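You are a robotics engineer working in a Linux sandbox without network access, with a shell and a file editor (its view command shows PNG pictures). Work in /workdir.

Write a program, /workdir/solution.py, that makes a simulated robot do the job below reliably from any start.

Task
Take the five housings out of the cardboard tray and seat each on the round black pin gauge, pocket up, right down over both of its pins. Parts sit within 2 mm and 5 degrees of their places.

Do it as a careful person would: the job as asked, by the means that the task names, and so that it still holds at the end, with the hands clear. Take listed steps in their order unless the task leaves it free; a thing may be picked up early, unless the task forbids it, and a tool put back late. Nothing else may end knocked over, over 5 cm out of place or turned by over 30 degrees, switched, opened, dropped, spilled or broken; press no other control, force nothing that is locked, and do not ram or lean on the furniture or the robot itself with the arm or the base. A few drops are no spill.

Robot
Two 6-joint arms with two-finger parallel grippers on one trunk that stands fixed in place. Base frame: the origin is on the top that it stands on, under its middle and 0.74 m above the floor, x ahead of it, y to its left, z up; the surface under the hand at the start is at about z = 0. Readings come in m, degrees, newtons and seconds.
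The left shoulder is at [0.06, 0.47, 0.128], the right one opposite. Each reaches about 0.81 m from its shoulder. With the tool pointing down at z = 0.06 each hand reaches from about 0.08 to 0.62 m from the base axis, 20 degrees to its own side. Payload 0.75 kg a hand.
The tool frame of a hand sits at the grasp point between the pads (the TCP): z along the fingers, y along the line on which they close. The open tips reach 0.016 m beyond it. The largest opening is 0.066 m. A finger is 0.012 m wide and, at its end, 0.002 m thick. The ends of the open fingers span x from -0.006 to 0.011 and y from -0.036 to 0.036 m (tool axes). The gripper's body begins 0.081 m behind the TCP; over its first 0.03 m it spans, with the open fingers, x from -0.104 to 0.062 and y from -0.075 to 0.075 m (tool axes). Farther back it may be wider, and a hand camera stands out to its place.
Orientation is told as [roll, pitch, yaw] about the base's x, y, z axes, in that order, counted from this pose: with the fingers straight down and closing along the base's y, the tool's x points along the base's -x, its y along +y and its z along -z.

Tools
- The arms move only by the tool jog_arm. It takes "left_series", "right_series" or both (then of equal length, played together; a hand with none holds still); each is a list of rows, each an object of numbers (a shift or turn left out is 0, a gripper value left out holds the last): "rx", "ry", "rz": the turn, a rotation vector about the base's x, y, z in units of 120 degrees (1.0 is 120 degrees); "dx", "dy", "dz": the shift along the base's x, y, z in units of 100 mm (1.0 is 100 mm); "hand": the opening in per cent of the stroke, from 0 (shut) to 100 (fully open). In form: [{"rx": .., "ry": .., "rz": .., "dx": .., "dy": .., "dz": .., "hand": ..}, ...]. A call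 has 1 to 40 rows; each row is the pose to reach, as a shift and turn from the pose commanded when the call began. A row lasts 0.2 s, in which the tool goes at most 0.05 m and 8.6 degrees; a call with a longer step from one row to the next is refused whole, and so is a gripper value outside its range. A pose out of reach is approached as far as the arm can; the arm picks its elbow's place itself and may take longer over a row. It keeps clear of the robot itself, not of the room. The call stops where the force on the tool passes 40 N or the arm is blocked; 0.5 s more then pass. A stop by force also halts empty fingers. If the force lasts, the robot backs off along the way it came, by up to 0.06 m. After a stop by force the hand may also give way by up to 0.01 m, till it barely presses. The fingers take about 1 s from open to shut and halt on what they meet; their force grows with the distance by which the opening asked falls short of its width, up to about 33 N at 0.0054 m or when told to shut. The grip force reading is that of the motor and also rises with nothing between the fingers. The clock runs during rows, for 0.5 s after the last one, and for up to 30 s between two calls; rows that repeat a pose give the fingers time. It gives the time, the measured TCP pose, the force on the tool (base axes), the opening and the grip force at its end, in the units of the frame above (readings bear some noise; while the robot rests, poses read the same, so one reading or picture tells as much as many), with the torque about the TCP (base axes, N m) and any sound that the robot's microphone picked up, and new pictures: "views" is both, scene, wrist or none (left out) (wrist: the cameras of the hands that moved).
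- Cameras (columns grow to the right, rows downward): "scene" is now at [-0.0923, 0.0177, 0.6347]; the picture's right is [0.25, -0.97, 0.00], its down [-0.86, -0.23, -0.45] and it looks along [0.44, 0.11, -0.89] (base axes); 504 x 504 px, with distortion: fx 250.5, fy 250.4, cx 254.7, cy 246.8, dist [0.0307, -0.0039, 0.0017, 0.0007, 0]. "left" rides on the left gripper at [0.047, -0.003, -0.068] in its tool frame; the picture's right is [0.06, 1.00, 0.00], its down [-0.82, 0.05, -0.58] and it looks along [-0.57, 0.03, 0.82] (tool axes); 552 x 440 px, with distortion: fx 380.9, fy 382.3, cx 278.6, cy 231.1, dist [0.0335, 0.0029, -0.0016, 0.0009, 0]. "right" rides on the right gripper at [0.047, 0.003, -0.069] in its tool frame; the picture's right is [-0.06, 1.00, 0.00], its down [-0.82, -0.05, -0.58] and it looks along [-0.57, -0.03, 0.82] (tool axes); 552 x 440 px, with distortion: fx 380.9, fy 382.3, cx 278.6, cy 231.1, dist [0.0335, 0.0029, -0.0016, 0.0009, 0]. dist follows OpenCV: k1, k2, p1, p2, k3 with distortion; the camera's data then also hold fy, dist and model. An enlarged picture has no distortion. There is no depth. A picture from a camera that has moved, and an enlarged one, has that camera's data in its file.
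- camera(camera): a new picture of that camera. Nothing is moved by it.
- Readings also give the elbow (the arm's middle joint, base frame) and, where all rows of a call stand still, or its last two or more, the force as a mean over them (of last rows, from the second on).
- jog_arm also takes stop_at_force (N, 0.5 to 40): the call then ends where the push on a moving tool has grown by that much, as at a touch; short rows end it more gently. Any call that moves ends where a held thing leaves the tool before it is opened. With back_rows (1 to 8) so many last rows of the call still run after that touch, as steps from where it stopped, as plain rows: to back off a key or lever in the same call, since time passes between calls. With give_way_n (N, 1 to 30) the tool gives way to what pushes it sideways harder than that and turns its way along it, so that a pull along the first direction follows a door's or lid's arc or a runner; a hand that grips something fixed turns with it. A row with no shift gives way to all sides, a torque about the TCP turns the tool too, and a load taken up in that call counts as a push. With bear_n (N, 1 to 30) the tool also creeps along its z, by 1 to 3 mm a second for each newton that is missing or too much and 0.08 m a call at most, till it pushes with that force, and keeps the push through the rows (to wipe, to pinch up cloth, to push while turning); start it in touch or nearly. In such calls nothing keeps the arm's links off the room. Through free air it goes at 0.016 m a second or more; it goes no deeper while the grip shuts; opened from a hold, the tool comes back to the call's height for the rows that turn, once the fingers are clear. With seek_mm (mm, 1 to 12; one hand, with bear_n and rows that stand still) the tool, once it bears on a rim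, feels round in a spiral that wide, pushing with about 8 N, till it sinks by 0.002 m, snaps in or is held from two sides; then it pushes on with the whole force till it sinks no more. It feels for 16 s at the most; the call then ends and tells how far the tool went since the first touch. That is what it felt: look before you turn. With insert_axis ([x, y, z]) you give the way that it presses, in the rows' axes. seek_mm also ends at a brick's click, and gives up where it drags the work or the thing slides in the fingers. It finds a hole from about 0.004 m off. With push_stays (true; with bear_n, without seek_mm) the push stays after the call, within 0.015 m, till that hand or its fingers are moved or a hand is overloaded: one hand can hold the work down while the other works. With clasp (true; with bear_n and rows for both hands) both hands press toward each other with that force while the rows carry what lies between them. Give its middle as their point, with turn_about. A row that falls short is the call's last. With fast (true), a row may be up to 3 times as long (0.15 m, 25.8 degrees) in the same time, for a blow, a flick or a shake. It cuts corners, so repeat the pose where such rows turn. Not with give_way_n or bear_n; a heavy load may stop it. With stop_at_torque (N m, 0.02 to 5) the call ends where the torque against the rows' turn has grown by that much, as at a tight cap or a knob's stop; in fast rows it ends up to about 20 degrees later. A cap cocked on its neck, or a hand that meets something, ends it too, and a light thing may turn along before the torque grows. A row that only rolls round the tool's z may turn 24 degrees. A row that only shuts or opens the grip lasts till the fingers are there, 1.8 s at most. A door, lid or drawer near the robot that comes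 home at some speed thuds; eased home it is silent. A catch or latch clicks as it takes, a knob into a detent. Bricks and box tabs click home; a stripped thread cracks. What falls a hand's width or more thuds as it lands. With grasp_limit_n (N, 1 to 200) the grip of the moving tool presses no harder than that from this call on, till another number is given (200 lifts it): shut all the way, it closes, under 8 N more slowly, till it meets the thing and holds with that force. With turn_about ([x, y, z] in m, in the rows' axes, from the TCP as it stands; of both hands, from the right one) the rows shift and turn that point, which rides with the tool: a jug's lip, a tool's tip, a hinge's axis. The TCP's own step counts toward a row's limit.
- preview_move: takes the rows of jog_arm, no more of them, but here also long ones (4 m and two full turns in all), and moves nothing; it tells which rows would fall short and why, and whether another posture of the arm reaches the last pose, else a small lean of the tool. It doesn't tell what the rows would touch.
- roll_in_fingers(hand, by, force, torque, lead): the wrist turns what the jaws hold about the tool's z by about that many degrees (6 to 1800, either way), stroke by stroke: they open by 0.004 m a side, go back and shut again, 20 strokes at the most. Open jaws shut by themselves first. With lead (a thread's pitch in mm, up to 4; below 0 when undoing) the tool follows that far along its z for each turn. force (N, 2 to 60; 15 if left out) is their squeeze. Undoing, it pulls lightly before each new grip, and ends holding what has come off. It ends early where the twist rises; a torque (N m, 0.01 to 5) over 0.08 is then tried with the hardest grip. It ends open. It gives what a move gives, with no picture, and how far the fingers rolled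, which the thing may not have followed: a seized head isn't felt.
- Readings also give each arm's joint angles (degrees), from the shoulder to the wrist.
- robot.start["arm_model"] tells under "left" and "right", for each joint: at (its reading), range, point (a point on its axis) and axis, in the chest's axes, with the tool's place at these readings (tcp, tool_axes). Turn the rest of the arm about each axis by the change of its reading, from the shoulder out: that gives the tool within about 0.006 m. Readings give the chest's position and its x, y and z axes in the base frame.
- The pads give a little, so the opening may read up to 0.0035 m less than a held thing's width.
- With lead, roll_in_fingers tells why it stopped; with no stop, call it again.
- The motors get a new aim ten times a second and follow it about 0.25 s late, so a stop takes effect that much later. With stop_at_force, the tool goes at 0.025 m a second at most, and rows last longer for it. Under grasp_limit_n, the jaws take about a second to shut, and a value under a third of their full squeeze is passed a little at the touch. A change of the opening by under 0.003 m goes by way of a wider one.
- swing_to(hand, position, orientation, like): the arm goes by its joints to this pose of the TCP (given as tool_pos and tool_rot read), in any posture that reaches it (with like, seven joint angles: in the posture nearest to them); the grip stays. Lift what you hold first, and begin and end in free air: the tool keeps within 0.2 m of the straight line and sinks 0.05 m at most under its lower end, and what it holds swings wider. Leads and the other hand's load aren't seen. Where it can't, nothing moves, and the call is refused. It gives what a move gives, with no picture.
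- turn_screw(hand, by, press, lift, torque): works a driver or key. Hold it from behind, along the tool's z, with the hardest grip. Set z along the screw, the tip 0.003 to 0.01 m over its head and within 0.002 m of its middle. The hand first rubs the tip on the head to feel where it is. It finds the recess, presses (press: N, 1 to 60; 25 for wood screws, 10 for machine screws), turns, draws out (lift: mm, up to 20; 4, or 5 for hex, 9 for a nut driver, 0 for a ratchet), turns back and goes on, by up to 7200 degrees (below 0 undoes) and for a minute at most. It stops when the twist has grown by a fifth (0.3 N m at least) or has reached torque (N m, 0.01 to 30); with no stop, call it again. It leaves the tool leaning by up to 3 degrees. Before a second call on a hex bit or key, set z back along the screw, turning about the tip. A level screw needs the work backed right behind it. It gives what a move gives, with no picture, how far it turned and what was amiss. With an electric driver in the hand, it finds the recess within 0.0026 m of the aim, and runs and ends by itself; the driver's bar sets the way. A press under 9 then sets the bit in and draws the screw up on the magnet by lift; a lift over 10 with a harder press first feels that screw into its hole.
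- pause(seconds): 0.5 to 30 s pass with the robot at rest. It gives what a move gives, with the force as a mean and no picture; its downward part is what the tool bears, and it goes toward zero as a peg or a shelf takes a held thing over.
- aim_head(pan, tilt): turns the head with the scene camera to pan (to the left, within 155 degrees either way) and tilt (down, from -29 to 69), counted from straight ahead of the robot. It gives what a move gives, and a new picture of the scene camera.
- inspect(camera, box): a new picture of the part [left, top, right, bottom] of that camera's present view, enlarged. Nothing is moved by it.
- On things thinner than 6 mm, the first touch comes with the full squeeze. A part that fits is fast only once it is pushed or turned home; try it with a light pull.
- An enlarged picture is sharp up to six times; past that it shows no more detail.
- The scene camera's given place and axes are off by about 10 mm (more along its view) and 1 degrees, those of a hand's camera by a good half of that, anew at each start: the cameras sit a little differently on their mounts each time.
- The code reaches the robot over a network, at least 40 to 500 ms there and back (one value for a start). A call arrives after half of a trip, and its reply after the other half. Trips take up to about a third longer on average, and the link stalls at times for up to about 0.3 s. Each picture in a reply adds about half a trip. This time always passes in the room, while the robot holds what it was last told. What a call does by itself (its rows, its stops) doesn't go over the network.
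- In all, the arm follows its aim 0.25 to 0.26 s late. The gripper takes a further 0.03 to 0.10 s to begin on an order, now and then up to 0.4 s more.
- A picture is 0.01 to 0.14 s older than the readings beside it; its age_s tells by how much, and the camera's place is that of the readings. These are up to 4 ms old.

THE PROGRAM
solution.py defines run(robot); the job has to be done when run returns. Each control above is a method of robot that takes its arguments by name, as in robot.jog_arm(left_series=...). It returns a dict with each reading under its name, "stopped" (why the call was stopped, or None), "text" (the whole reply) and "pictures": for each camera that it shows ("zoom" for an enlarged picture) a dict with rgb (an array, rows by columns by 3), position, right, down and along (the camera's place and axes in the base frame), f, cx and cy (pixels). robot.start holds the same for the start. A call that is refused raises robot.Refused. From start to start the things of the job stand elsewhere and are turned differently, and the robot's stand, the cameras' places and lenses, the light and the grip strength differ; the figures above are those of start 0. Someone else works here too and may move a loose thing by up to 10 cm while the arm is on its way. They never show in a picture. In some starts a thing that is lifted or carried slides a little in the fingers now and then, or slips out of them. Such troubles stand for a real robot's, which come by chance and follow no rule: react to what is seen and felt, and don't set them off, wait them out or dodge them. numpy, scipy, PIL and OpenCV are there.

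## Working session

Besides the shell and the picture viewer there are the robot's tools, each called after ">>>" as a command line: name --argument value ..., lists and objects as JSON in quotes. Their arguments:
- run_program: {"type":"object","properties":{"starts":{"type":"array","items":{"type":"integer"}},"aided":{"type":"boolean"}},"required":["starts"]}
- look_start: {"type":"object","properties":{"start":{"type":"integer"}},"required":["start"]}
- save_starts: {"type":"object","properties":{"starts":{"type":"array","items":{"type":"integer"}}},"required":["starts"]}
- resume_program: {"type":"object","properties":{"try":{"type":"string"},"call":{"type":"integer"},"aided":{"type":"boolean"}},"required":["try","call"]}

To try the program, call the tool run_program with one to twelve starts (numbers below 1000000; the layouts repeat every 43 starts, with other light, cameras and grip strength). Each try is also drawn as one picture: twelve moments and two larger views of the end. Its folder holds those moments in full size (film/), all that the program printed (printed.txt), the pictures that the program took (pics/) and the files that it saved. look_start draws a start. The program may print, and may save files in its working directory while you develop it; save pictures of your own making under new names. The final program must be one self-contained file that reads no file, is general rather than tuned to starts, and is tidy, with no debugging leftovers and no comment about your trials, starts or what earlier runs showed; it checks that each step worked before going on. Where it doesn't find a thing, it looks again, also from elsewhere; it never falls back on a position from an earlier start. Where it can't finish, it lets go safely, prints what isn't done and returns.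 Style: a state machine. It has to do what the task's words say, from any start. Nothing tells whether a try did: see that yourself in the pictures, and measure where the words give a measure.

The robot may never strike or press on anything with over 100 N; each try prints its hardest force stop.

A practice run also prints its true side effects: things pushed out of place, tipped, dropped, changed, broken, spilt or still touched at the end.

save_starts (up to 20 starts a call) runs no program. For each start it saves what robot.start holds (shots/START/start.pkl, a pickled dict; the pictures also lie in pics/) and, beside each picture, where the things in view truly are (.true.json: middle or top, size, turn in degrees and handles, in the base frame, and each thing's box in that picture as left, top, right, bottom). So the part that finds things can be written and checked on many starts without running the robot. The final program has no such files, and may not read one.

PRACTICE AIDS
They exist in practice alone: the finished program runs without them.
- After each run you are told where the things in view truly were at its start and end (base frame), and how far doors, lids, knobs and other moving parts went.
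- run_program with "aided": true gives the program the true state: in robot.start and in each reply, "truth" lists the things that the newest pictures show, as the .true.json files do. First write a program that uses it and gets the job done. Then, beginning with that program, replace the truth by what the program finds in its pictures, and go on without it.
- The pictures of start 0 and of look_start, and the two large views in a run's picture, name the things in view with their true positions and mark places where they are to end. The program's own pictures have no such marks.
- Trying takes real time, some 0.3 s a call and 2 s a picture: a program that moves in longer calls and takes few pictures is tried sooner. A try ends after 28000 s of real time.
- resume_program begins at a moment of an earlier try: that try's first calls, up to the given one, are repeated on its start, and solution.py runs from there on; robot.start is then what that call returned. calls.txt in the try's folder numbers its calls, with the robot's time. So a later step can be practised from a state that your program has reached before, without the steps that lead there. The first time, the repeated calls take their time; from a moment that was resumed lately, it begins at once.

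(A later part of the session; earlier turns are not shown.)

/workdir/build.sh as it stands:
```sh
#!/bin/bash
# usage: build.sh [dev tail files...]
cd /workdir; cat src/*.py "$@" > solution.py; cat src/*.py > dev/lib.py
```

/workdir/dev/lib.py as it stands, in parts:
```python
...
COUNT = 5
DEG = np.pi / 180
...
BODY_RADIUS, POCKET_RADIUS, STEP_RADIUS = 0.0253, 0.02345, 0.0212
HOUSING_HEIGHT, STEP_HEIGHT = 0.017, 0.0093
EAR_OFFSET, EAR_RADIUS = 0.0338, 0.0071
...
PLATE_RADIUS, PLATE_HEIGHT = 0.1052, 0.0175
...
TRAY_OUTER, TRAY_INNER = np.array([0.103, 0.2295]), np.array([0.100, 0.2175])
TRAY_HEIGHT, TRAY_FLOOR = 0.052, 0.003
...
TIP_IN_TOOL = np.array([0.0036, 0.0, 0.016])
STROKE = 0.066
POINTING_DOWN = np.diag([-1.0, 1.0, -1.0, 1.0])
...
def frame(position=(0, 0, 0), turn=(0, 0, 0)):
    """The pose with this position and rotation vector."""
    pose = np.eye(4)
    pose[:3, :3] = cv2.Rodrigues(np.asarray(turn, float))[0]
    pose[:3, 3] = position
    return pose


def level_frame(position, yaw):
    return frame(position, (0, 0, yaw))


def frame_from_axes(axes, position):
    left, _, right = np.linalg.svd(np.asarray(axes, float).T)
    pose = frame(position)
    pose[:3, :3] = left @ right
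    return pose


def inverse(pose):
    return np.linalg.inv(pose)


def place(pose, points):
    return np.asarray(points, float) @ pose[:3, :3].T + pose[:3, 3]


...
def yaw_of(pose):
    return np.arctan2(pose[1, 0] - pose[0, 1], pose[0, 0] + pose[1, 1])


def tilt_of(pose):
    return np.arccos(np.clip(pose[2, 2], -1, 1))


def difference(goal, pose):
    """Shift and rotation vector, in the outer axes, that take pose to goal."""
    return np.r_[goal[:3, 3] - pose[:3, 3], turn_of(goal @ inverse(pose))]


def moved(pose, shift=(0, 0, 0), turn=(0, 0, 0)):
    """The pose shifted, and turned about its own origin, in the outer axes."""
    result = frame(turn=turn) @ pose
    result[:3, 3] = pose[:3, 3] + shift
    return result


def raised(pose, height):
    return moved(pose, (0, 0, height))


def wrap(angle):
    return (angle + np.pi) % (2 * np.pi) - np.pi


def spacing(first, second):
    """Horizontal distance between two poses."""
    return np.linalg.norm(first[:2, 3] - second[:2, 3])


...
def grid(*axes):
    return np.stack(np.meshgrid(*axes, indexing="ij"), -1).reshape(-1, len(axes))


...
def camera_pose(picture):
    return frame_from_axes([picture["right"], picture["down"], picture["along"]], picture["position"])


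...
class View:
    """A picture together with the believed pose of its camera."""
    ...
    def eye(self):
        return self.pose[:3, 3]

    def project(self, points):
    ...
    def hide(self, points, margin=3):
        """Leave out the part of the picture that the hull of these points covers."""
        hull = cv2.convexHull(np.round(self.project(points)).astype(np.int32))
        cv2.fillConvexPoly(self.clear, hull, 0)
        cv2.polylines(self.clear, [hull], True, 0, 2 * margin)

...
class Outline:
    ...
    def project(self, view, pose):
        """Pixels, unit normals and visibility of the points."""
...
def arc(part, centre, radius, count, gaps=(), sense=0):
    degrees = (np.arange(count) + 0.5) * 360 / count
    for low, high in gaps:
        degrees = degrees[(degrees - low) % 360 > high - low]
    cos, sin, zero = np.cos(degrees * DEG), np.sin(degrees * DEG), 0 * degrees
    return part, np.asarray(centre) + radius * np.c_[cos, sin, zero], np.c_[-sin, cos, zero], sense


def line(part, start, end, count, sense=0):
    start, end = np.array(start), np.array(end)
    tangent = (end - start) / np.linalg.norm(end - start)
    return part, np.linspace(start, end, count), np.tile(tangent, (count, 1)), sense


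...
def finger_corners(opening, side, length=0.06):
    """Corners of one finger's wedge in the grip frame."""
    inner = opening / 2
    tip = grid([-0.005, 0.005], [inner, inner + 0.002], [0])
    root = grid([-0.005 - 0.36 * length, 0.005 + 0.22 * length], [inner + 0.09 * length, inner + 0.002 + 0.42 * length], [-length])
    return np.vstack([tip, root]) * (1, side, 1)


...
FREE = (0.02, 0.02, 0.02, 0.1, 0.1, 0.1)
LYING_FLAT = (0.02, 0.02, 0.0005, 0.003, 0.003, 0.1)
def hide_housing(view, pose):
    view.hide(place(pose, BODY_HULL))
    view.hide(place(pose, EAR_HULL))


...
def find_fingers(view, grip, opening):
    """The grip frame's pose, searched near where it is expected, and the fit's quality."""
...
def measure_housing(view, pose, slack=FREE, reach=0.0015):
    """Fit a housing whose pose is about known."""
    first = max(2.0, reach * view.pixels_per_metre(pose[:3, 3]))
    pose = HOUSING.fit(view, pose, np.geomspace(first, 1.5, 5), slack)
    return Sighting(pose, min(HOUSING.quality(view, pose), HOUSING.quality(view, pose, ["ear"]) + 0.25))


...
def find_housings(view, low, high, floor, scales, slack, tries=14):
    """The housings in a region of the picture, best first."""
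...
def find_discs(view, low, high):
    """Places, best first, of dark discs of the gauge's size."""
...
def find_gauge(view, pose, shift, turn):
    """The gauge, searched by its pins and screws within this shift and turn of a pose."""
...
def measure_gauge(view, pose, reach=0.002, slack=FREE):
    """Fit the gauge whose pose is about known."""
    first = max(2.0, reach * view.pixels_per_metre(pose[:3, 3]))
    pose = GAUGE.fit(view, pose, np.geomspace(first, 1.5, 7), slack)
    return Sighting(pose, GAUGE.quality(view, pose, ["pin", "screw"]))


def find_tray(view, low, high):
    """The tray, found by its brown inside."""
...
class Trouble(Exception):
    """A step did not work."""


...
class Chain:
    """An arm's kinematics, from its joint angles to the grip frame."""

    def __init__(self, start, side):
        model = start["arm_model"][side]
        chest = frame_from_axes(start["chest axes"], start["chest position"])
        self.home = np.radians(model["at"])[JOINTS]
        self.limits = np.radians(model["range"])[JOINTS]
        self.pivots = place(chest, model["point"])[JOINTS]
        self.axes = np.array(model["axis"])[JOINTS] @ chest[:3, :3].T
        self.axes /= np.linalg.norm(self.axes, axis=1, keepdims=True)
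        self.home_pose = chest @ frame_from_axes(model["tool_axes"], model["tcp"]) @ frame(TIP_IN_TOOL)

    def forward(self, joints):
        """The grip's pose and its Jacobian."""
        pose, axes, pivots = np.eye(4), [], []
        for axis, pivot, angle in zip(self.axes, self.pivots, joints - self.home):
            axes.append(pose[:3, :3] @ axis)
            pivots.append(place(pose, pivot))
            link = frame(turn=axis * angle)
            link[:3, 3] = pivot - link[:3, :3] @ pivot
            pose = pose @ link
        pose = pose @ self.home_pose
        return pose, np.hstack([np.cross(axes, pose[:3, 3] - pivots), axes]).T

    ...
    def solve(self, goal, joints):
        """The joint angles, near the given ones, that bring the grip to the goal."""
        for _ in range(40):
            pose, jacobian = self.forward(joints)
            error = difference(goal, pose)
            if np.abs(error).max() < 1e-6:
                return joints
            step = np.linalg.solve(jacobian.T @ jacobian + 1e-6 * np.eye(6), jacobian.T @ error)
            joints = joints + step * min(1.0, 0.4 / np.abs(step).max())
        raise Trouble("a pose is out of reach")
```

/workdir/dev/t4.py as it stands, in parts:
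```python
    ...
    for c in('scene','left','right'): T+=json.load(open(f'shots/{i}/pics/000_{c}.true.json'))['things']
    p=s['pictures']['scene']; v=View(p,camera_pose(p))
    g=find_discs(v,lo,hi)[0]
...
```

View /workdir/view/a.png

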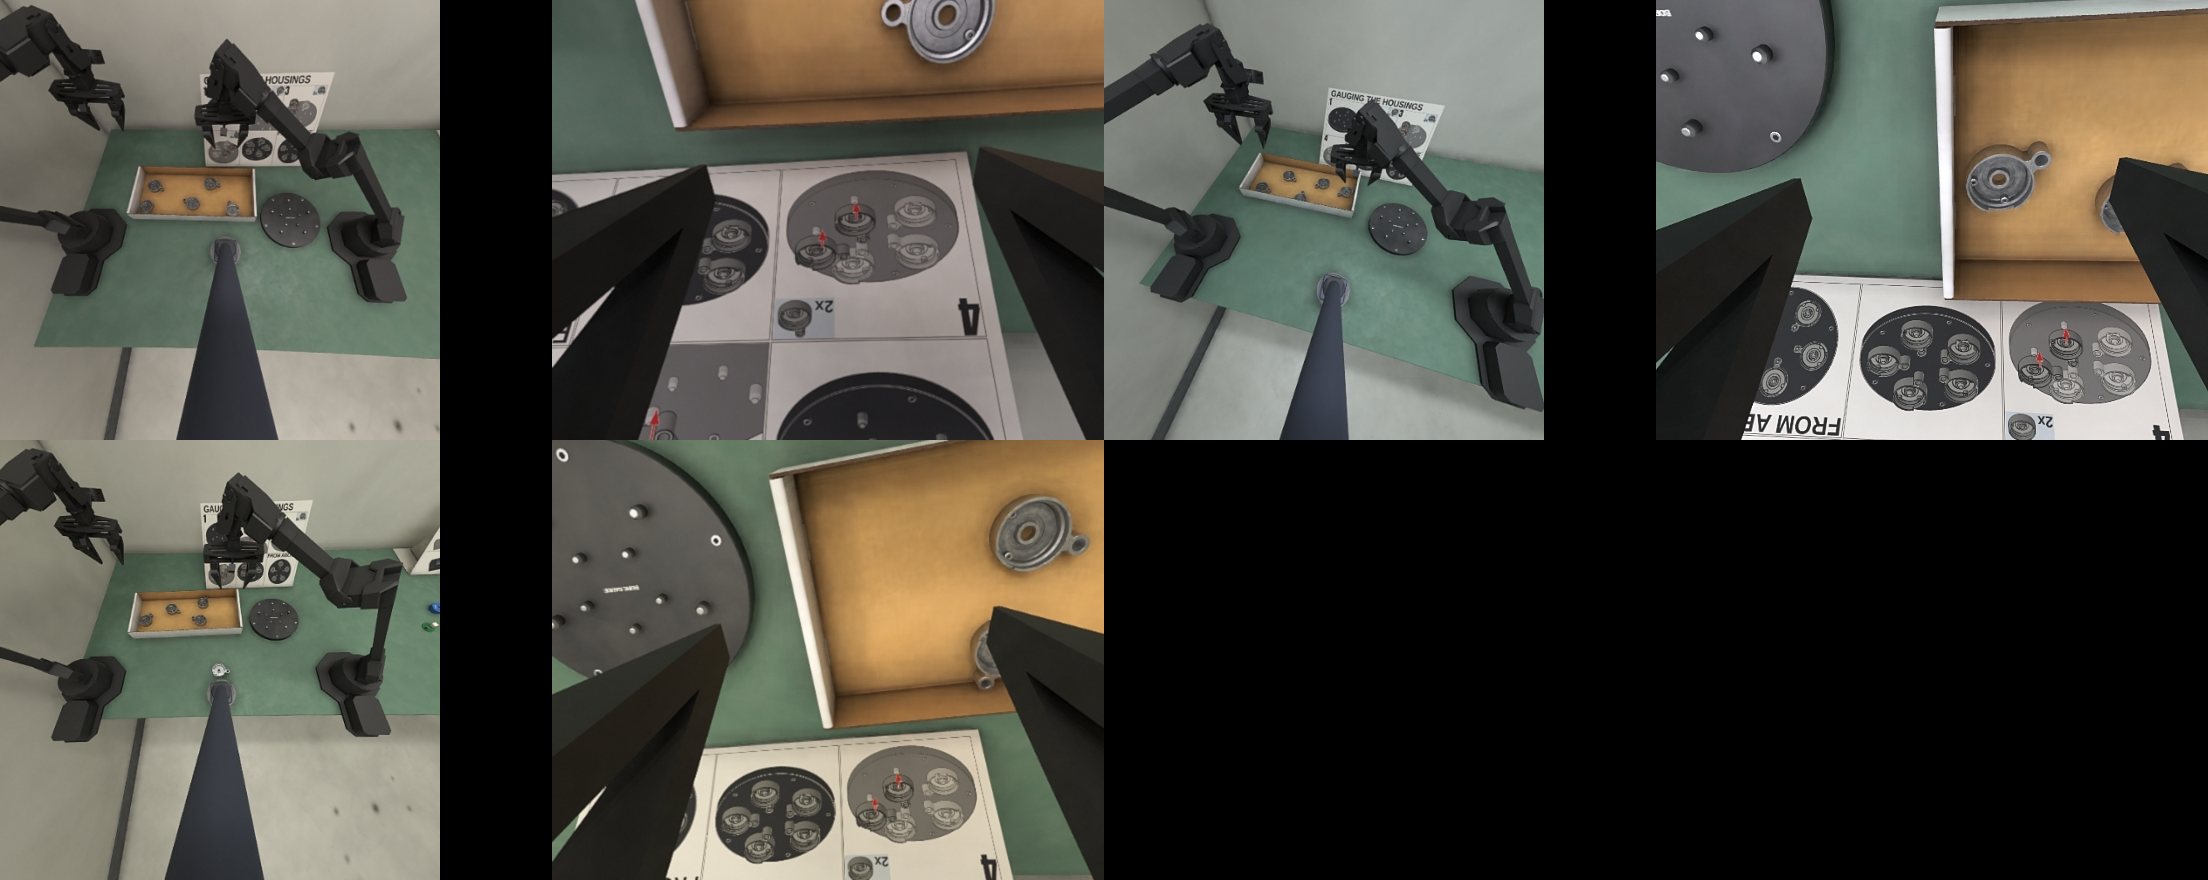

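```bash
cd /workdir
cat > src/c_arm.py <<'EOF'
# ---------------------------------------------------------------- arms

class Trouble(Exception):
    """A step did not work."""


JOINTS = [0, 1, 3, 4, 5, 6]
TOOL_IN_GRIP = frame(-TIP_IN_TOOL)


class Chain:
    """An arm's kinematics, from its joint angles to the grip frame."""

    def __init__(self, start, side):
        model = start["arm_model"][side]
        chest = frame_from_axes(start["chest axes"], start["chest position"])
        self.home = np.radians(model["at"])[JOINTS]
        self.pivots = place(chest, model["point"])[JOINTS]
        self.axes = np.array(model["axis"])[JOINTS] @ chest[:3, :3].T
        self.axes /= np.linalg.norm(self.axes, axis=1, keepdims=True)
        self.home_pose = chest @ frame_from_axes(model["tool_axes"], model["tcp"]) @ frame(TIP_IN_TOOL)
        self.shoulder = self.pivots[1]
        self.wrist = place(inverse(self.home_pose), self.pivots[4])
        self.length = sum(np.linalg.norm(self.pivots[a] - self.pivots[b]) for a, b in ((1, 2), (2, 4)))

    def forward(self, joints):
        """The grip's pose and its Jacobian."""
        pose, axes, pivots = np.eye(4), [], []
        for axis, pivot, angle in zip(self.axes, self.pivots, joints - self.home):
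            axes.append(pose[:3, :3] @ axis)
            pivots.append(place(pose, pivot))
            link = frame(turn=axis * angle)
            link[:3, 3] = pivot - link[:3, :3] @ pivot
            pose = pose @ link
        pose = pose @ self.home_pose
        return pose, np.hstack([np.cross(axes, pose[:3, 3] - pivots), axes]).T

    def pose(self, joints):
        return self.forward(joints)[0]

    def bearing(self, point):
        return np.arctan2(point[1] - self.shoulder[1], point[0] - self.shoulder[0])

    def twist(self, goal):
        """About how far the wrist is rolled at this pose."""
        return wrap(self.bearing(place(goal, self.wrist)) - yaw_of(goal @ POINTING_DOWN))

    def reserve(self, goal):
        """Length to spare before the arm is stretched, folded or twisted too far."""
        span = place(goal, self.wrist) - self.shoulder
        return min(self.length - 0.02 - np.linalg.norm(span), np.hypot(*span[:2]) - 0.11,
                   0.1 * (162 * DEG - abs(self.twist(goal))))

    def solve(self, goal, joints=None):
        """The joint angles, near the given ones or else with the elbow up, that reach the goal."""
        if joints is None:
            sense = np.sign(self.axes[0, 2])
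            joints = np.array([sense * self.bearing(place(goal, self.wrist)), 0.2, 1.4, 0, 1.55, sense * self.twist(goal)])
        for _ in range(40):
            pose, jacobian = self.forward(joints)
            error = difference(goal, pose)
            if np.abs(error).max() < 1e-6:
                return joints
            step = np.linalg.solve(jacobian.T @ jacobian + 1e-6 * np.eye(6), jacobian.T @ error)
            joints = joints + step * min(1.0, 0.4 / np.abs(step).max())
        raise Trouble("a pose is out of reach")


class Arm:
    """One arm with its gripper and hand camera.

    Friction leaves each joint behind its aim, so the aim leads by a learnt amount: a sag, plus
    a drag in the way of travel. The readings also differ from the true pose; that bias, in the
    joints and as a shift, is corrected whenever the hand camera sees a thing whose pose is known.
    """

    BIAS_SPREAD = np.r_[np.radians([1, 1, 1, 3, 3, 3]), 0.015, 0.015, 0.005]
    SCATTER = 0.09 * DEG
    WEIGHTS = np.array([1, 1, 0.5, 0.04, 0.04, 0.04])

    def __init__(self, robot, side):
        self.robot, self.side = robot, side
        self.chain = Chain(robot.start, side)
        self.sag = np.radians([0, -1.0, -0.4, 0, 0.05, 0])
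        self.drag = np.radians([0.15, 0.92, 0.42, 0.15, 0.2, 0.17])
        self.bias = np.zeros(9)
        self.aim = None
        self.read(robot.start)
        self.lens = inverse(self.pose) @ camera_pose(robot.start["pictures"][side])

    @property
    def pose(self):
        """Where the grip is believed to be."""
        return moved(self.chain.pose(self.joints + self.bias[:6]), self.bias[6:])

    def joints_for(self, goal, near=None):
        seed = None if near is None else near + self.bias[:6]
        return self.chain.solve(moved(goal, -self.bias[6:]), seed) - self.bias[:6]

    def read(self, reply):
        joints = np.radians(reply[f"{self.side}_joint angles"])[JOINTS]
        pose, jacobian = self.chain.forward(joints)
        tool = (pose @ TOOL_IN_GRIP)[:3, 3]
        slopes = jacobian[:3] + np.cross(jacobian[3:].T, tool - pose[:3, 3]).T
        gap = np.array(reply[f"{self.side}_tool_pos"]) - tool
        self.joints = joints + slopes.T @ np.linalg.solve(slopes @ slopes.T + 0.01 * np.eye(3), gap)
        self.opening = reply[f"{self.side}_gripper_width"]
        if reply["stopped"]:
            self.aim = None
            raise Trouble(f"the {self.side} arm stopped: {reply['stopped']}")

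    def swing(self, joints):
        """Go by the joints, after which the aim is known exactly."""
        tool = self.chain.pose(joints) @ TOOL_IN_GRIP
        angles = Rotation.from_matrix((tool @ POINTING_DOWN)[:3, :3]).as_euler("xyz", degrees=True)
        like = np.degrees(np.insert(joints, 2, 0))
        self.aim = None
        self.read(self.robot.swing_to(hand=self.side, position=tool[:3, 3].tolist(), orientation=angles.tolist(), like=like.tolist()))
        self.aim = joints

    def play(self, aims, **extras):
        """Send aims for the joints as rows."""
        for first in range(0, len(aims), 40):
            origin, rows = self.chain.pose(self.aim) @ TOOL_IN_GRIP, []
            for aim in aims[first:first + 40]:
                change = difference(self.chain.pose(aim) @ TOOL_IN_GRIP, origin) / np.repeat([0.1, 120 * DEG], 3)
                rows.append(dict(zip(("dx", "dy", "dz", "rx", "ry", "rz"), change.tolist()), **extras))
            reply = self.robot.jog_arm(**{f"{self.side}_series": rows})
            self.aim = aim
            self.read(reply)

    def follow(self, path, learn):
        """Lead the joints along a path of readings, then leave them without a pull."""
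        if self.aim is None:
            self.swing(self.joints + self.sag)
        path = np.vstack([self.joints, path])
        ways = np.clip(np.diff(path, axis=0) / (0.02 * DEG), -1, 1)
        aims = list(path + self.sag + np.vstack([ways[0], ways]) * self.drag)
        self.play(aims + [aims[-1]] * 3 + [path[-1] + self.sag])
        if learn:
            lag = np.clip(path[-1] - self.joints, -0.5 * DEG, 0.5 * DEG) * np.abs(ways[-1])
            self.sag += 0.2 * lag
            self.drag = np.maximum(self.drag + 0.15 * lag * ways[-1], 0.05 * DEG)

    def glide(self, goal, stride=0.02, learn=True):
        """Go in a straight line."""
        start, first, last = self.pose, self.joints, self.joints_for(goal)
        count = int(max(np.linalg.norm(goal[:3, 3] - start[:3, 3]) / stride, np.abs(last - first).max() / (5 * DEG))) + 1
        path = []
        for share in np.arange(1, count + 1) / count:
            joints = first + share * (last - first)
            pose = self.chain.pose(joints + self.bias[:6])
            pose[:3, 3] = start[:3, 3] + share * (goal[:3, 3] - start[:3, 3])
            path.append(self.joints_for(pose, joints))
        self.follow(path, learn)

    def nudge(self, goal, learn=True):
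        """A short, fine move. Each joint that moves adds its scatter, so only useful ones do."""
        slopes = self.chain.forward(self.joints + self.bias[:6])[1] * self.WEIGHTS[:, None]
        error = difference(goal, self.pose) * self.WEIGHTS
        options = []
        for used in grid(*[(0, 1)] * 6):
            step = np.linalg.pinv(slopes * used) @ error * used
            options.append((np.sum((slopes @ step - error) ** 2) + np.sum((slopes * used * self.SCATTER) ** 2), step))
        step = min(options, key=lambda option: option[0])[1]
        if step.any():
            count = int(np.linalg.norm(slopes @ step) / 0.003) + 1
            self.follow([self.joints + step * (k + 1) / count for k in range(count)], learn)
        return step.any()

    def settle(self, goal, tries=3):
        """Go to a nearby pose as exactly as the joints allow."""
        if np.abs(difference(goal, self.pose) * self.WEIGHTS).max() > 0.005:
            self.glide(goal, 0.008)
        for _ in range(tries):
            if not self.nudge(goal):
                break

    def set_opening(self, opening):
        if self.aim is None:
            self.swing(self.joints + self.sag)
        self.play([self.aim] * 4, hand=float(np.clip(100 * opening / STROKE, 0, 100)))

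    def look(self):
        """A picture of the hand camera, without the fingers."""
        picture = self.robot.camera(camera=self.side)["pictures"][self.side]
        view = View(picture, self.pose @ self.lens)
        for side in (-1, 1):
            view.hide(place(self.pose, finger_corners(self.opening, side)))
        return view

    def calibrate(self):
        """Learn how the camera sits, from the fingers in its picture."""
        picture = self.robot.camera(camera=self.side)["pictures"][self.side]
        grip, quality = find_fingers(View(picture, self.lens), np.eye(4), self.opening)
        if quality < 0.6:
            raise Trouble(f"the {self.side} camera does not show the fingers")
        self.lens = inverse(grip) @ self.lens

    def correct(self, seen, actual):
        """Take in that a thing just seen at one pose is actually at another."""
        goal = actual @ inverse(seen) @ self.pose
        for _ in range(4):
            jacobian = self.chain.forward(self.joints + self.bias[:6])[1]
            slopes = np.hstack([jacobian, np.eye(6, 3)]) * self.BIAS_SPREAD
            self.bias += self.BIAS_SPREAD * (np.linalg.pinv(slopes) @ difference(goal, self.pose))
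EOF
cat > src/d_bench.py <<'EOF'
# ---------------------------------------------------------------- the bench

TABLE_LOW, TABLE_HIGH = np.array([-0.05, -0.65]), np.array([0.75, 0.7])


class Head:
    """The head camera. Its pose is corrected so that the gauge's plate lies level at its height."""

    def __init__(self, robot):
        self.robot = robot
        self.correction = np.eye(4)
        self.wide = None

    def view_of(self, picture):
        return View(picture, self.correction @ camera_pose(picture))

    def overview(self):
        self.wide = self.view_of(self.robot.camera(camera="scene")["pictures"]["scene"])
        return self.wide

    def enlarge(self, centre, half):
        """An enlarged picture of the square about a place on the bench."""
        pixels = self.wide.project(grid([-half, half], [-half, half], [0, 0.03]) + (centre[0], centre[1], 0))
        low = np.clip(pixels.min(0), 0, self.wide.size - 30)
        high = np.clip(pixels.max(0), low + 30, self.wide.size)
        box = [int(value) for value in (*low, *high)]
        return self.view_of(self.robot.inspect(camera="scene", box=box)["pictures"]["zoom"])

    def level_by(self, gauge):
        """Correct the camera by a sighting of the gauge, and give the gauge's corrected pose."""
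        change = levelling(gauge, self.wide.eye, PLATE_HEIGHT)
        self.correction = change @ self.correction
        self.wide.pose = change @ self.wide.pose
        return change @ gauge


def levelling(pose, pivot, height):
    """The turn about a pivot, and the lift, that make a pose level at this height."""
    axis = np.cross(pose[:3, 2], (0, 0, 1))
    turn = axis * tilt_of(pose) / max(np.linalg.norm(axis), 1e-9)
    change = frame(pivot, turn) @ frame(-pivot)
    return raised(change, height - (change @ pose)[2, 3])


def box_distance(points, half):
    """Signed level distance of points from a box about the origin."""
    beyond = np.abs(points[..., :2]) - half
    return np.linalg.norm(np.maximum(beyond, 0), axis=-1) + np.minimum(beyond.max(-1), 0)


class Bench:
    """What is known of the things on the bench."""

    MAP_STEP = 0.005

    def __init__(self, shoulders):
        self.gauge = self.tray = self.clutter = None
        self.loose = []
        self.placed = {}
        self.posts = [((0, 0), 0.03, 1.0), ((0, 0), 0.045, 0.03)]
        self.posts += [(shoulder[:2], radius, top) for shoulder in shoulders for radius, top in ((0.08, 0.2), (0.115, 0.04))]

    def station(self, number):
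        return self.gauge @ station(number)

    def free_stations(self):
        return [number for number in range(COUNT) if number not in self.placed]

    def housings(self):
        return self.loose + list(self.placed.values())

    def in_tray(self, point):
        return box_distance(place(inverse(self.tray), point), TRAY_OUTER) < 0

    def floor_at(self, point):
        return TRAY_FLOOR * self.in_tray(point)

    def hide_walls(self, view):
        """Leave out what the tray's walls may cover of a housing."""
        for axis, sign in grid([0, 1], [-1, 1]):
            spans = [(-half, half) for half in TRAY_OUTER]
            spans[axis] = (sign * TRAY_INNER[axis], sign * TRAY_OUTER[axis])
            view.hide(place(self.tray, grid(*spans, [TRAY_FLOOR + HOUSING_HEIGHT, TRAY_HEIGHT])), 2)

    def map_clutter(self, view):
        """Map the distance to whatever differs from the bench's colour and is not a known thing."""
        view.hide(place(self.tray, grid(*np.outer(TRAY_OUTER + 0.006, (-1, 1)), [0, TRAY_HEIGHT])), 2)
        view.hide(place(self.gauge, np.vstack([arc("", (0, 0, z), PLATE_RADIUS + 0.005, 24)[1] for z in (-PLATE_HEIGHT, 0.005)])), 2)
        for pose in self.housings():
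            hide_housing(view, pose)
        points, image, seen = view.plan(TABLE_LOW, TABLE_HIGH, 0, self.MAP_STEP)
        tint = np.diff(np.log(image + 5), axis=2)
        near = seen & (np.linalg.norm(points[..., :2] - self.gauge[:2, 3], axis=2) < PLATE_RADIUS + 0.06)
        usual = np.median(tint[near], 0)
        foreign = seen & (np.linalg.norm(tint - usual, axis=2) > 0.55 * np.linalg.norm(usual))
        foreign &= points[..., 0] > 0.06
        foreign = ndimage.binary_opening(foreign, iterations=2)
        self.clutter = (ndimage.distance_transform_edt(~foreign) - ndimage.distance_transform_edt(foreign)) * self.MAP_STEP

    def obstacles(self, points, centre, ignore):
        """Level distances of points from each thing, with its top, on centre's side of the tray's walls."""
        in_tray = place(inverse(self.tray), points)
        walls = -box_distance(in_tray, TRAY_INNER) if self.in_tray(centre) else box_distance(in_tray, TRAY_OUTER)
        posts = self.posts + [(self.gauge[:2, 3], PLATE_RADIUS, PLATE_HEIGHT)]
        for pose in self.housings():
            if pose is not ignore:
                top = pose[2, 3] + HOUSING_HEIGHT
                posts += [(pose[:2, 3], BODY_RADIUS, top), (place(pose, (EAR_OFFSET, 0, 0))[:2], EAR_RADIUS, top)]
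        distances = [np.linalg.norm(points[:, :2] - middle, axis=1) - radius for middle, radius, _ in posts]
        return np.array([walls] + distances), np.array([TRAY_HEIGHT] + [top for _, _, top in posts])

    def clearance(self, points, centre, ignore=None):
        """How far each point stays from all things as it comes down from above."""
        distances, tops = self.obstacles(points, centre, ignore)
        above = points[:, 2] - tops[:, None]
        gaps = np.where(above > 0, np.hypot(np.maximum(distances, 0), above), distances)
        cells = ((points[:, :2] - TABLE_LOW) / self.MAP_STEP).T
        clutter = ndimage.map_coordinates(self.clutter, cells, order=1, mode="nearest")
        return np.minimum(gaps.min(0), clutter + 0.2 * points[:, 2])

    def highest_between(self, start, end):
        """The top of what a carried housing passes on its way."""
        way = np.linspace(start[:3, 3], end[:3, 3], 60)
        in_tray = place(inverse(self.tray), way)
        over_wall = (box_distance(in_tray, TRAY_OUTER) < 0.07) & (box_distance(in_tray, TRAY_INNER) > -0.07)
        return TRAY_HEIGHT if over_wall.any() else PLATE_HEIGHT + HOUSING_HEIGHT
EOF
cat > src/e_plan.py <<'EOF'
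# ---------------------------------------------------------------- planning

def gripper_points(opening):
    """Points on the fingers and on the gripper's body, in the grip frame."""
    fingers = [(x, side * y, -up) for up in (0, 0.007, 0.014, 0.022, 0.032, 0.044, 0.052, 0.065) for side in (-1, 1)
               for x in (-0.005 - 0.36 * up, 0, 0.005 + 0.22 * up) for y in (opening / 2, opening / 2 + 0.002 + 0.43 * up)]
    body = np.vstack([grid([-0.045, 0, 0.035], [-0.075, 0.075], [-0.097, -0.13]),
                      grid([-0.108, 0.058], [-0.035, 0, 0.035], [-0.1, -0.17])])
    return np.array(fingers), body


class Grasp:
    """A way to hold a housing: across its diameter, or pinched by its rim."""

    def __init__(self, angle, lean, pinch_side=0):
        self.angle, self.lean, self.pinch = angle, lean, bool(pinch_side)
        self.opening = 0.014 if pinch_side else 0.061
        if pinch_side:
            grip = level_frame((0, 0, 0), angle) @ level_frame((0.0235, 0, 0.006), pinch_side * np.pi / 2)
        else:
            grip = level_frame((0, 0, 0.0045), angle)
        self.grip = raised(grip, 0.005 * abs(np.sin(lean))) @ POINTING_DOWN @ frame(turn=(0, lean, 0))
        self.fingers, self.body = gripper_points(self.opening)

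    def holds_at(self, opening):
        """Whether the fingers' opening fits this hold."""
        return 0.0002 < opening < 0.008 if self.pinch else 0.044 < opening < 0.054

    def merit(self, bench, arm, housing, ignore):
        """How much room this hold leaves around a housing at this pose; below zero it is unfit."""
        grip = housing @ self.grip
        reserve = min(arm.chain.reserve(grip), arm.chain.reserve(raised(grip, 0.085)))
        if reserve < 0:
            return -1.0
        gaps = bench.clearance(place(grip, np.vstack([self.fingers, self.body])), housing[:3, 3], ignore)
        room = min(gaps[:len(self.fingers)].min() - 0.003, 0.4 * (gaps[len(self.fingers):].min() - 0.005))
        if room < 0:
            return room
        ease = 1 - 0.3 * self.pinch - abs(self.lean) - 0.05 * abs(arm.chain.twist(grip))
        return min(room, 0.012) * ease * (0.7 + 10 * min(reserve, 0.03))


LEANS = np.radians([0, -15, 15])
SEATING_GRASPS = [Grasp(angle * DEG, 0) for angle in (0, -10, 10, -20, 20)]
CARRYING_GRASPS = ([Grasp((angle + half) * DEG, lean) for angle in range(-45, 46, 15) for half in (0, 180) for lean in LEANS]
                   + [Grasp(angle * DEG, lean, side) for angle in (50, 65, 80, 95, 110, 170, 182, 195, 280, 295, 310)
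                      for side in (-1, 1) for lean in LEANS])


@dataclass
class Move:
    """One carry of a housing: to a station of the gauge, or else to a spot."""
    arm: Arm
    housing: np.ndarray
    grasp: Grasp
    goal: np.ndarray
    station: int = None


def plan_seating(bench, arm, housing):
    """The move that takes a housing straight to a free station, if there is one."""
    options = []
    for grasp in SEATING_GRASPS:
        taking = grasp.merit(bench, arm, housing, housing)
        for number in bench.free_stations() if taking > 0.002 else ():
            giving = grasp.merit(bench, arm, bench.station(number), housing)
            if giving > 0:
                options.append((taking * (1 - abs(grasp.angle)) + 0.1 * giving, Move(arm, housing, grasp, bench.station(number), number)))
    return max(options, key=lambda option: option[0])[1] if options else None


def free_spots(bench, arms, housing):
    """Places within reach of these arms, roomiest first."""
    spots = grid(np.arange(0.08, 0.5, 0.01), np.arange(-0.4, 0.4, 0.01), [0])
    stretch = np.max([np.linalg.norm(spots[:, :2] - arm.chain.shoulder[:2], axis=1) for arm in arms], 0)
    inside = bench.in_tray(spots)
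    room = np.zeros(len(spots))
    for side in (inside, ~inside):
        if side.any():
            room[side] = bench.clearance(spots[side], spots[side][0], housing)
    score = np.minimum(room, 0.085) - 0.3 * np.maximum(stretch - 0.5, 0) - 0.02 * np.linalg.norm(spots - bench.gauge[:3, 3], axis=1)
    chosen = []
    for k in np.argsort(-score):
        if stretch[k] < 0.55 and room[k] > 0.055 and all(np.linalg.norm(spots[k] - other) > 0.04 for other in chosen):
            chosen.append(spots[k])
    return [(x, y, bench.floor_at((x, y, 0))) for x, y, _ in chosen[:6]]


def plan_relay(bench, arm, taker, housing):
    """The move that takes a housing to a spot from which the taker can seat it, if there is one."""
    merits = [grasp.merit(bench, arm, housing, housing) for grasp in CARRYING_GRASPS]
    spots = free_spots(bench, (arm, taker), housing)
    for k in np.argsort(merits)[::-1][:5]:
        grasp, options = CARRYING_GRASPS[k], []
        for rank, spot in enumerate(spots if merits[k] > 0 else ()):
            for yaw in np.arange(0, 360, 15) * DEG:
                goal = level_frame(spot, yaw)
                merit = min(grasp.merit(bench, arm, goal, housing) * 1.5,
                            *(hold.merit(bench, taker, goal, housing) for hold in SEATING_GRASPS[-2:]))
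                if merit > 0.003:
                    options.append((merit * (1 - 0.03 * rank), Move(arm, housing, grasp, goal)))
        if options:
            return max(options, key=lambda option: option[0])[1]
    return None
EOF
cat > src/f_job.py <<'EOF'
# ---------------------------------------------------------------- the job

TRAVEL_HEIGHT = 0.11
GOOD_FIT = 0.45


def misfit(pose, goal):
    """Level offset at the worse of the two holes, height and tilt of a housing against a pose."""
    relative = inverse(goal) @ pose
    holes = np.array([(0, 0, 0), (EAR_OFFSET, 0, 0)])
    offsets = place(relative, holes) - holes
    return np.linalg.norm(offsets[:, :2], axis=1).max(), offsets[:, 2].max(), tilt_of(relative)


class Job:
    """The state machine. Each state is a method that returns the next state."""

    MOST_SETBACKS = 25

    def __init__(self, robot):
        self.robot = robot
        self.arms = [Arm(robot, side) for side in ("left", "right")]
        self.head = Head(robot)
        self.bench = Bench([arm.chain.shoulder for arm in self.arms])
        self.seater = self.move = self.held = None
        self.setbacks = 0

    def run(self):
        state = self.prepare
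        while state:
            try:
                state = state()
            except (Trouble, self.robot.Refused) as trouble:
                print(f"{state.__name__}: {trouble}")
                self.setbacks += 1
                state = self.recover if self.setbacks < self.MOST_SETBACKS else None

    # ---- helpers

    def parking(self, arm):
        return level_frame(arm.chain.shoulder * (1, 0.94, 0) + (0.24, 0, 0.2), 0) @ POINTING_DOWN

    def rise(self, arm, height=TRAVEL_HEIGHT):
        if arm.pose[2, 3] < height - 0.01:
            arm.glide(raised(arm.pose, height - arm.pose[2, 3]), 0.012)

    def park(self, arm):
        if spacing(arm.pose, self.parking(arm)) > 0.03:
            self.rise(arm)
            arm.glide(self.parking(arm))

    def search(self, view, centre, half, scales, slack):
        """Add the loose housings that a picture shows about a place to those known."""
        bench = self.bench
        bench.hide_walls(view)
        for seen in find_housings(view, centre - half, centre + half, 0, scales, slack):
            floor = bench.floor_at(seen.pose[:3, 3])
            sight = seen.pose[:3, 3] - view.eye
            pose = level_frame(seen.pose[:3, 3] + sight * (floor - seen.pose[2, 3]) / sight[2], yaw_of(seen.pose))
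            if spacing(pose, bench.gauge) > PLATE_RADIUS and all(spacing(pose, other) > 0.04 for other in bench.loose):
                bench.loose.append(pose)

    def hide_others(self, view, but=None):
        for pose in self.bench.housings():
            if pose is not but:
                hide_housing(view, pose)

    def sight_housing(self, reach):
        """Measure the housing to be taken, and correct the arm by it."""
        move = self.move
        view = move.arm.look()
        self.bench.hide_walls(view)
        seen = measure_housing(view, move.housing, (0.02, 0.02, 0.02, 0.02, 0.02, 0.1), reach)
        if seen.quality < GOOD_FIT or misfit(seen.pose, move.housing)[0] > 0.006:
            raise Trouble("the housing is no longer where it was")
        move.arm.correct(seen.pose, move.housing)

    def sight_held(self):
        """Measure how the housing sits in the fingers; gives the picture without it."""
        arm = self.move.arm
        view = arm.look()
        expected = arm.pose @ self.held
        seen = measure_housing(view, expected, FREE, 0.002)
        if seen.quality < 0.6:
            starts = [moved(expected, shift) for shift in grid(*[(-0.004, 0, 0.004)] * 3)]
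            seen = max([seen] + [measure_housing(view, start, FREE, 0.003) for start in starts], key=lambda seen: seen.quality)
        if seen.quality < GOOD_FIT or not self.move.grasp.holds_at(arm.opening):
            raise Trouble("the housing is not in the fingers")
        self.held = inverse(arm.pose) @ seen.pose
        hide_housing(view, seen.pose)
        return view

    def sight_gauge(self, view, arm, search=False):
        """Measure the gauge, and correct the arm by it."""
        gauge = self.bench.gauge
        self.hide_others(view)
        seen = measure_gauge(view, gauge)
        if search or seen.quality < GOOD_FIT:
            seen = max(seen, find_gauge(view, gauge, 0.036, 10 * DEG), key=lambda seen: seen.quality)
        if seen.quality < 0.35:
            raise Trouble("the hand camera does not show the gauge")
        arm.correct(seen.pose, gauge)
        view.pose = arm.pose @ arm.lens

    # ---- states

    def prepare(self):
        for arm in self.arms:
            arm.swing(arm.joints_for(self.parking(arm)))
            arm.set_opening(0.05)
            arm.calibrate()
        self.robot.aim_head(pan=0, tilt=62)
        return self.locate_gauge

    def locate_gauge(self):
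        for disc in find_discs(self.head.overview(), TABLE_LOW, TABLE_HIGH)[:4]:
            view = self.head.enlarge(disc, 0.13)
            seen = find_gauge(view, level_frame(disc, 0), 0.012, 36 * DEG)
            if seen.quality > GOOD_FIT:
                pose = self.head.level_by(seen.pose)
                self.bench.gauge = level_frame(pose[:3, 3], yaw_of(pose))
                self.seater = min(self.arms, key=lambda arm: np.linalg.norm(arm.chain.shoulder - pose[:3, 3]))
                return self.meet_gauge
        raise Trouble("the gauge is not in view")

    def meet_gauge(self):
        arm, centre = self.seater, self.bench.gauge[:3, 3]
        above = level_frame(centre, arm.chain.bearing(centre)) @ frame((-0.06, 0, 0.11)) @ POINTING_DOWN
        arm.glide(above)
        self.sight_gauge(arm.look(), arm, search=True)
        return self.survey

    def survey(self):
        bench = self.bench
        for arm in self.arms:
            self.park(arm)
        wide = self.head.overview()
        tray = find_tray(wide, TABLE_LOW, TABLE_HIGH)
        if tray is None or tray.quality < GOOD_FIT:
            raise Trouble("the tray is not in view")
        bench.tray, bench.loose = tray.pose, []
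        places = [place(tray.pose, (0, y, 0))[:2] for y in (-0.11, 0.11)]
        if self.move:
            places.append(self.move.goal[:2, 3])
        places += sorted(grid([0.15, 0.33, 0.51], np.arange(-0.36, 0.55, 0.18)), key=lambda spot: np.linalg.norm(spot - tray.pose[:2, 3]))
        for centre in places:
            if len(bench.housings()) >= COUNT:
                break
            self.search(self.head.enlarge(centre, 0.14), centre, 0.15, [1], LYING_FLAT)
        bench.map_clutter(wide)
        return self.choose

    def plan(self, housing, arms):
        move = plan_seating(self.bench, self.seater, housing) if self.seater in arms else None
        for arm in arms:
            move = move or plan_relay(self.bench, arm, self.seater, housing)
        return move

    def choose(self):
        bench = self.bench
        if len(bench.placed) == COUNT:
            return None
        for housing in sorted(bench.loose, key=lambda pose: (not plan_seating(bench, self.seater, pose), spacing(pose, bench.gauge))):
            arms = sorted(self.arms, key=lambda arm: np.linalg.norm(arm.chain.shoulder - housing[:3, 3]))
            self.move = self.plan(housing, arms)
            if self.move:
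                return self.approach
        raise Trouble("no housing can be taken")

    def approach(self):
        move, bench = self.move, self.bench
        arm, expected = move.arm, move.housing
        arm.set_opening(move.grasp.opening)
        arm.glide(expected @ move.grasp.grip @ frame((0.01, 0, -0.095)))
        view = arm.look()
        centre = expected[:2, 3]
        found = find_housings(view, centre - 0.07, centre + 0.07, expected[2, 3], np.arange(0.88, 1.13, 0.03), FREE, 8)
        seen = min(found, key=lambda seen: spacing(seen.pose, expected), default=None)
        if seen is None or spacing(seen.pose, expected) > 0.04:
            raise Trouble("the housing is not where it was")
        pose = levelling(seen.pose, view.eye, expected[2, 3]) @ seen.pose
        if abs(wrap(yaw_of(pose) - yaw_of(expected))) > 12 * DEG:
            raise Trouble("the housing is turned")
        arm.correct(seen.pose, expected)
        return self.take

    def take(self):
        move = self.move
        arm, grip = move.arm, move.housing @ move.grasp.grip
        for distance in (0.06, 0.022, 0):
            arm.settle(grip @ frame((0, 0, -distance)), 2)
            self.sight_housing(0.002)
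        arm.settle(grip, 2)
        if np.linalg.norm(arm.pose[:3, 3] - grip[:3, 3]) > 0.003:
            raise Trouble("the fingers do not get down around the housing")
        arm.set_opening(0)
        self.held = inverse(arm.pose) @ move.housing
        self.bench.loose = [pose for pose in self.bench.loose if pose is not move.housing]
        self.sight_held()
        return self.carry

    def carry(self):
        move = self.move
        arm = move.arm
        height = self.bench.highest_between(move.housing, move.goal) + 0.025
        arm.glide(raised(arm.pose, height - move.housing[2, 3]), 0.008)
        self.sight_held()
        arm.glide(raised(move.goal, height - move.goal[2, 3]) @ inverse(self.held))
        return self.set_down if move.station is None else self.line_up

    def set_down(self):
        move = self.move
        arm = move.arm
        self.sight_held()
        goal = move.goal @ inverse(self.held)
        arm.settle(raised(goal, 0.012), 1)
        for height in np.arange(0.008, -0.02, -0.003):
            arm.glide(raised(goal, height), 0.004, learn=False)
            if arm.pose[2, 3] - goal[2, 3] - height > 0.003:
                break
        arm.set_opening(move.grasp.opening)
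        self.held = None
        return self.survey

    def line_up(self):
        move = self.move
        arm = move.arm
        self.sight_gauge(self.sight_held(), arm, search=True)
        for height in (0.028, 0.016, 0.016, 0.016, 0.016):
            above = raised(move.goal, height)
            arm.settle(above @ inverse(self.held))
            self.sight_gauge(self.sight_held(), arm)
            offset, rise, tilt = misfit(arm.pose @ self.held, above)
            if height < 0.02 and offset < 0.0008 and tilt < 1.5 * DEG:
                return self.lower
        raise Trouble("the housing does not line up with the pins")

    def lower(self):
        move = self.move
        arm = move.arm
        for height in (0.009, 0.004, -0.003):
            arm.nudge(raised(move.goal, height) @ inverse(self.held), learn=False)
            self.sight_gauge(self.sight_held(), arm)
        offset, rise, tilt = misfit(arm.pose @ self.held, move.goal)
        if rise > 0.003:
            arm.glide(raised(arm.pose, 0.02 - rise), 0.005)
            return self.line_up
        return self.release

    def release(self):
        move = self.move
        arm = move.arm
        arm.set_opening(0.06)
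        self.held = None
        self.bench.placed[move.station] = move.goal
        arm.glide(raised(arm.pose, 0.035), 0.006)
        view = arm.look()
        seen = measure_housing(view, move.goal)
        return self.survey

    def recover(self):
        if self.move:
            self.move.arm.set_opening(self.move.grasp.opening)
        self.held = None
        return None


def run(robot):
    Job(robot).run()
EOF
cat > dev/draw.py <<'EOF'
import numpy as np, cv2
def draw(view, items, scale=2):
    im=cv2.resize(view.rgb[...,::-1].copy(),None,fx=scale,fy=scale,interpolation=cv2.INTER_CUBIC)
    hidden=cv2.resize((view.clear<0.5).astype(np.uint8),None,fx=scale,fy=scale,interpolation=cv2.INTER_NEAREST)>0
    im[hidden]=(im[hidden]*0.75+np.array([60,0,0])*0.5).astype(np.uint8)
    for outline,pose,col in items:
        px,n,sh=outline.project(view,pose)
        for p in px[sh]:
            q=(p+0.5)*scale-0.5
            cv2.circle(im,(int(round(q[0]*16)),int(round(q[1]*16))),int(6*scale)+4,col,-1,cv2.LINE_AA,4)
    return im
EOF
cat > dev/tail_survey.py <<'EOF'

import pickle, time
class Rec:
    def __init__(s, robot): s._r=robot; s.start=robot.start; s.Refused=robot.Refused; s.log=[]
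    def __getattr__(s, name):
        def call(**k):
            r=getattr(s._r,name)(**k); s.log.append((name,k,r)); return r
        return call
def run(robot):
    rec=Rec(robot); job=Job(rec)
    try:
        t=time.process_time()
        job.prepare(); job.locate_gauge(); job.meet_gauge(); job.survey()
        b=job.bench
        print('gauge',b.gauge[:3,3].round(3),'head',(difference(job.head.correction@frame(job.head.wide.eye),frame(job.head.wide.eye))*[1e3,1e3,1e3,1/DEG,1/DEG,1/DEG]).round(1),'bias',(job.seater.bias[:6]/DEG).round(1),(job.seater.bias[6:]*1e3).round(),'n',len(b.loose),'calls',len(rec.log),round(time.process_time()-t,1))
        pickle.dump((b.gauge,b.tray,b.loose,b.clutter,job.head.correction),open('bench.pkl','wb'))
    finally:
        pickle.dump((robot.start,rec.log),open('log.pkl','wb'))
EOF
bash build.sh dev/tail_survey.py
```

```text
(no output)
```

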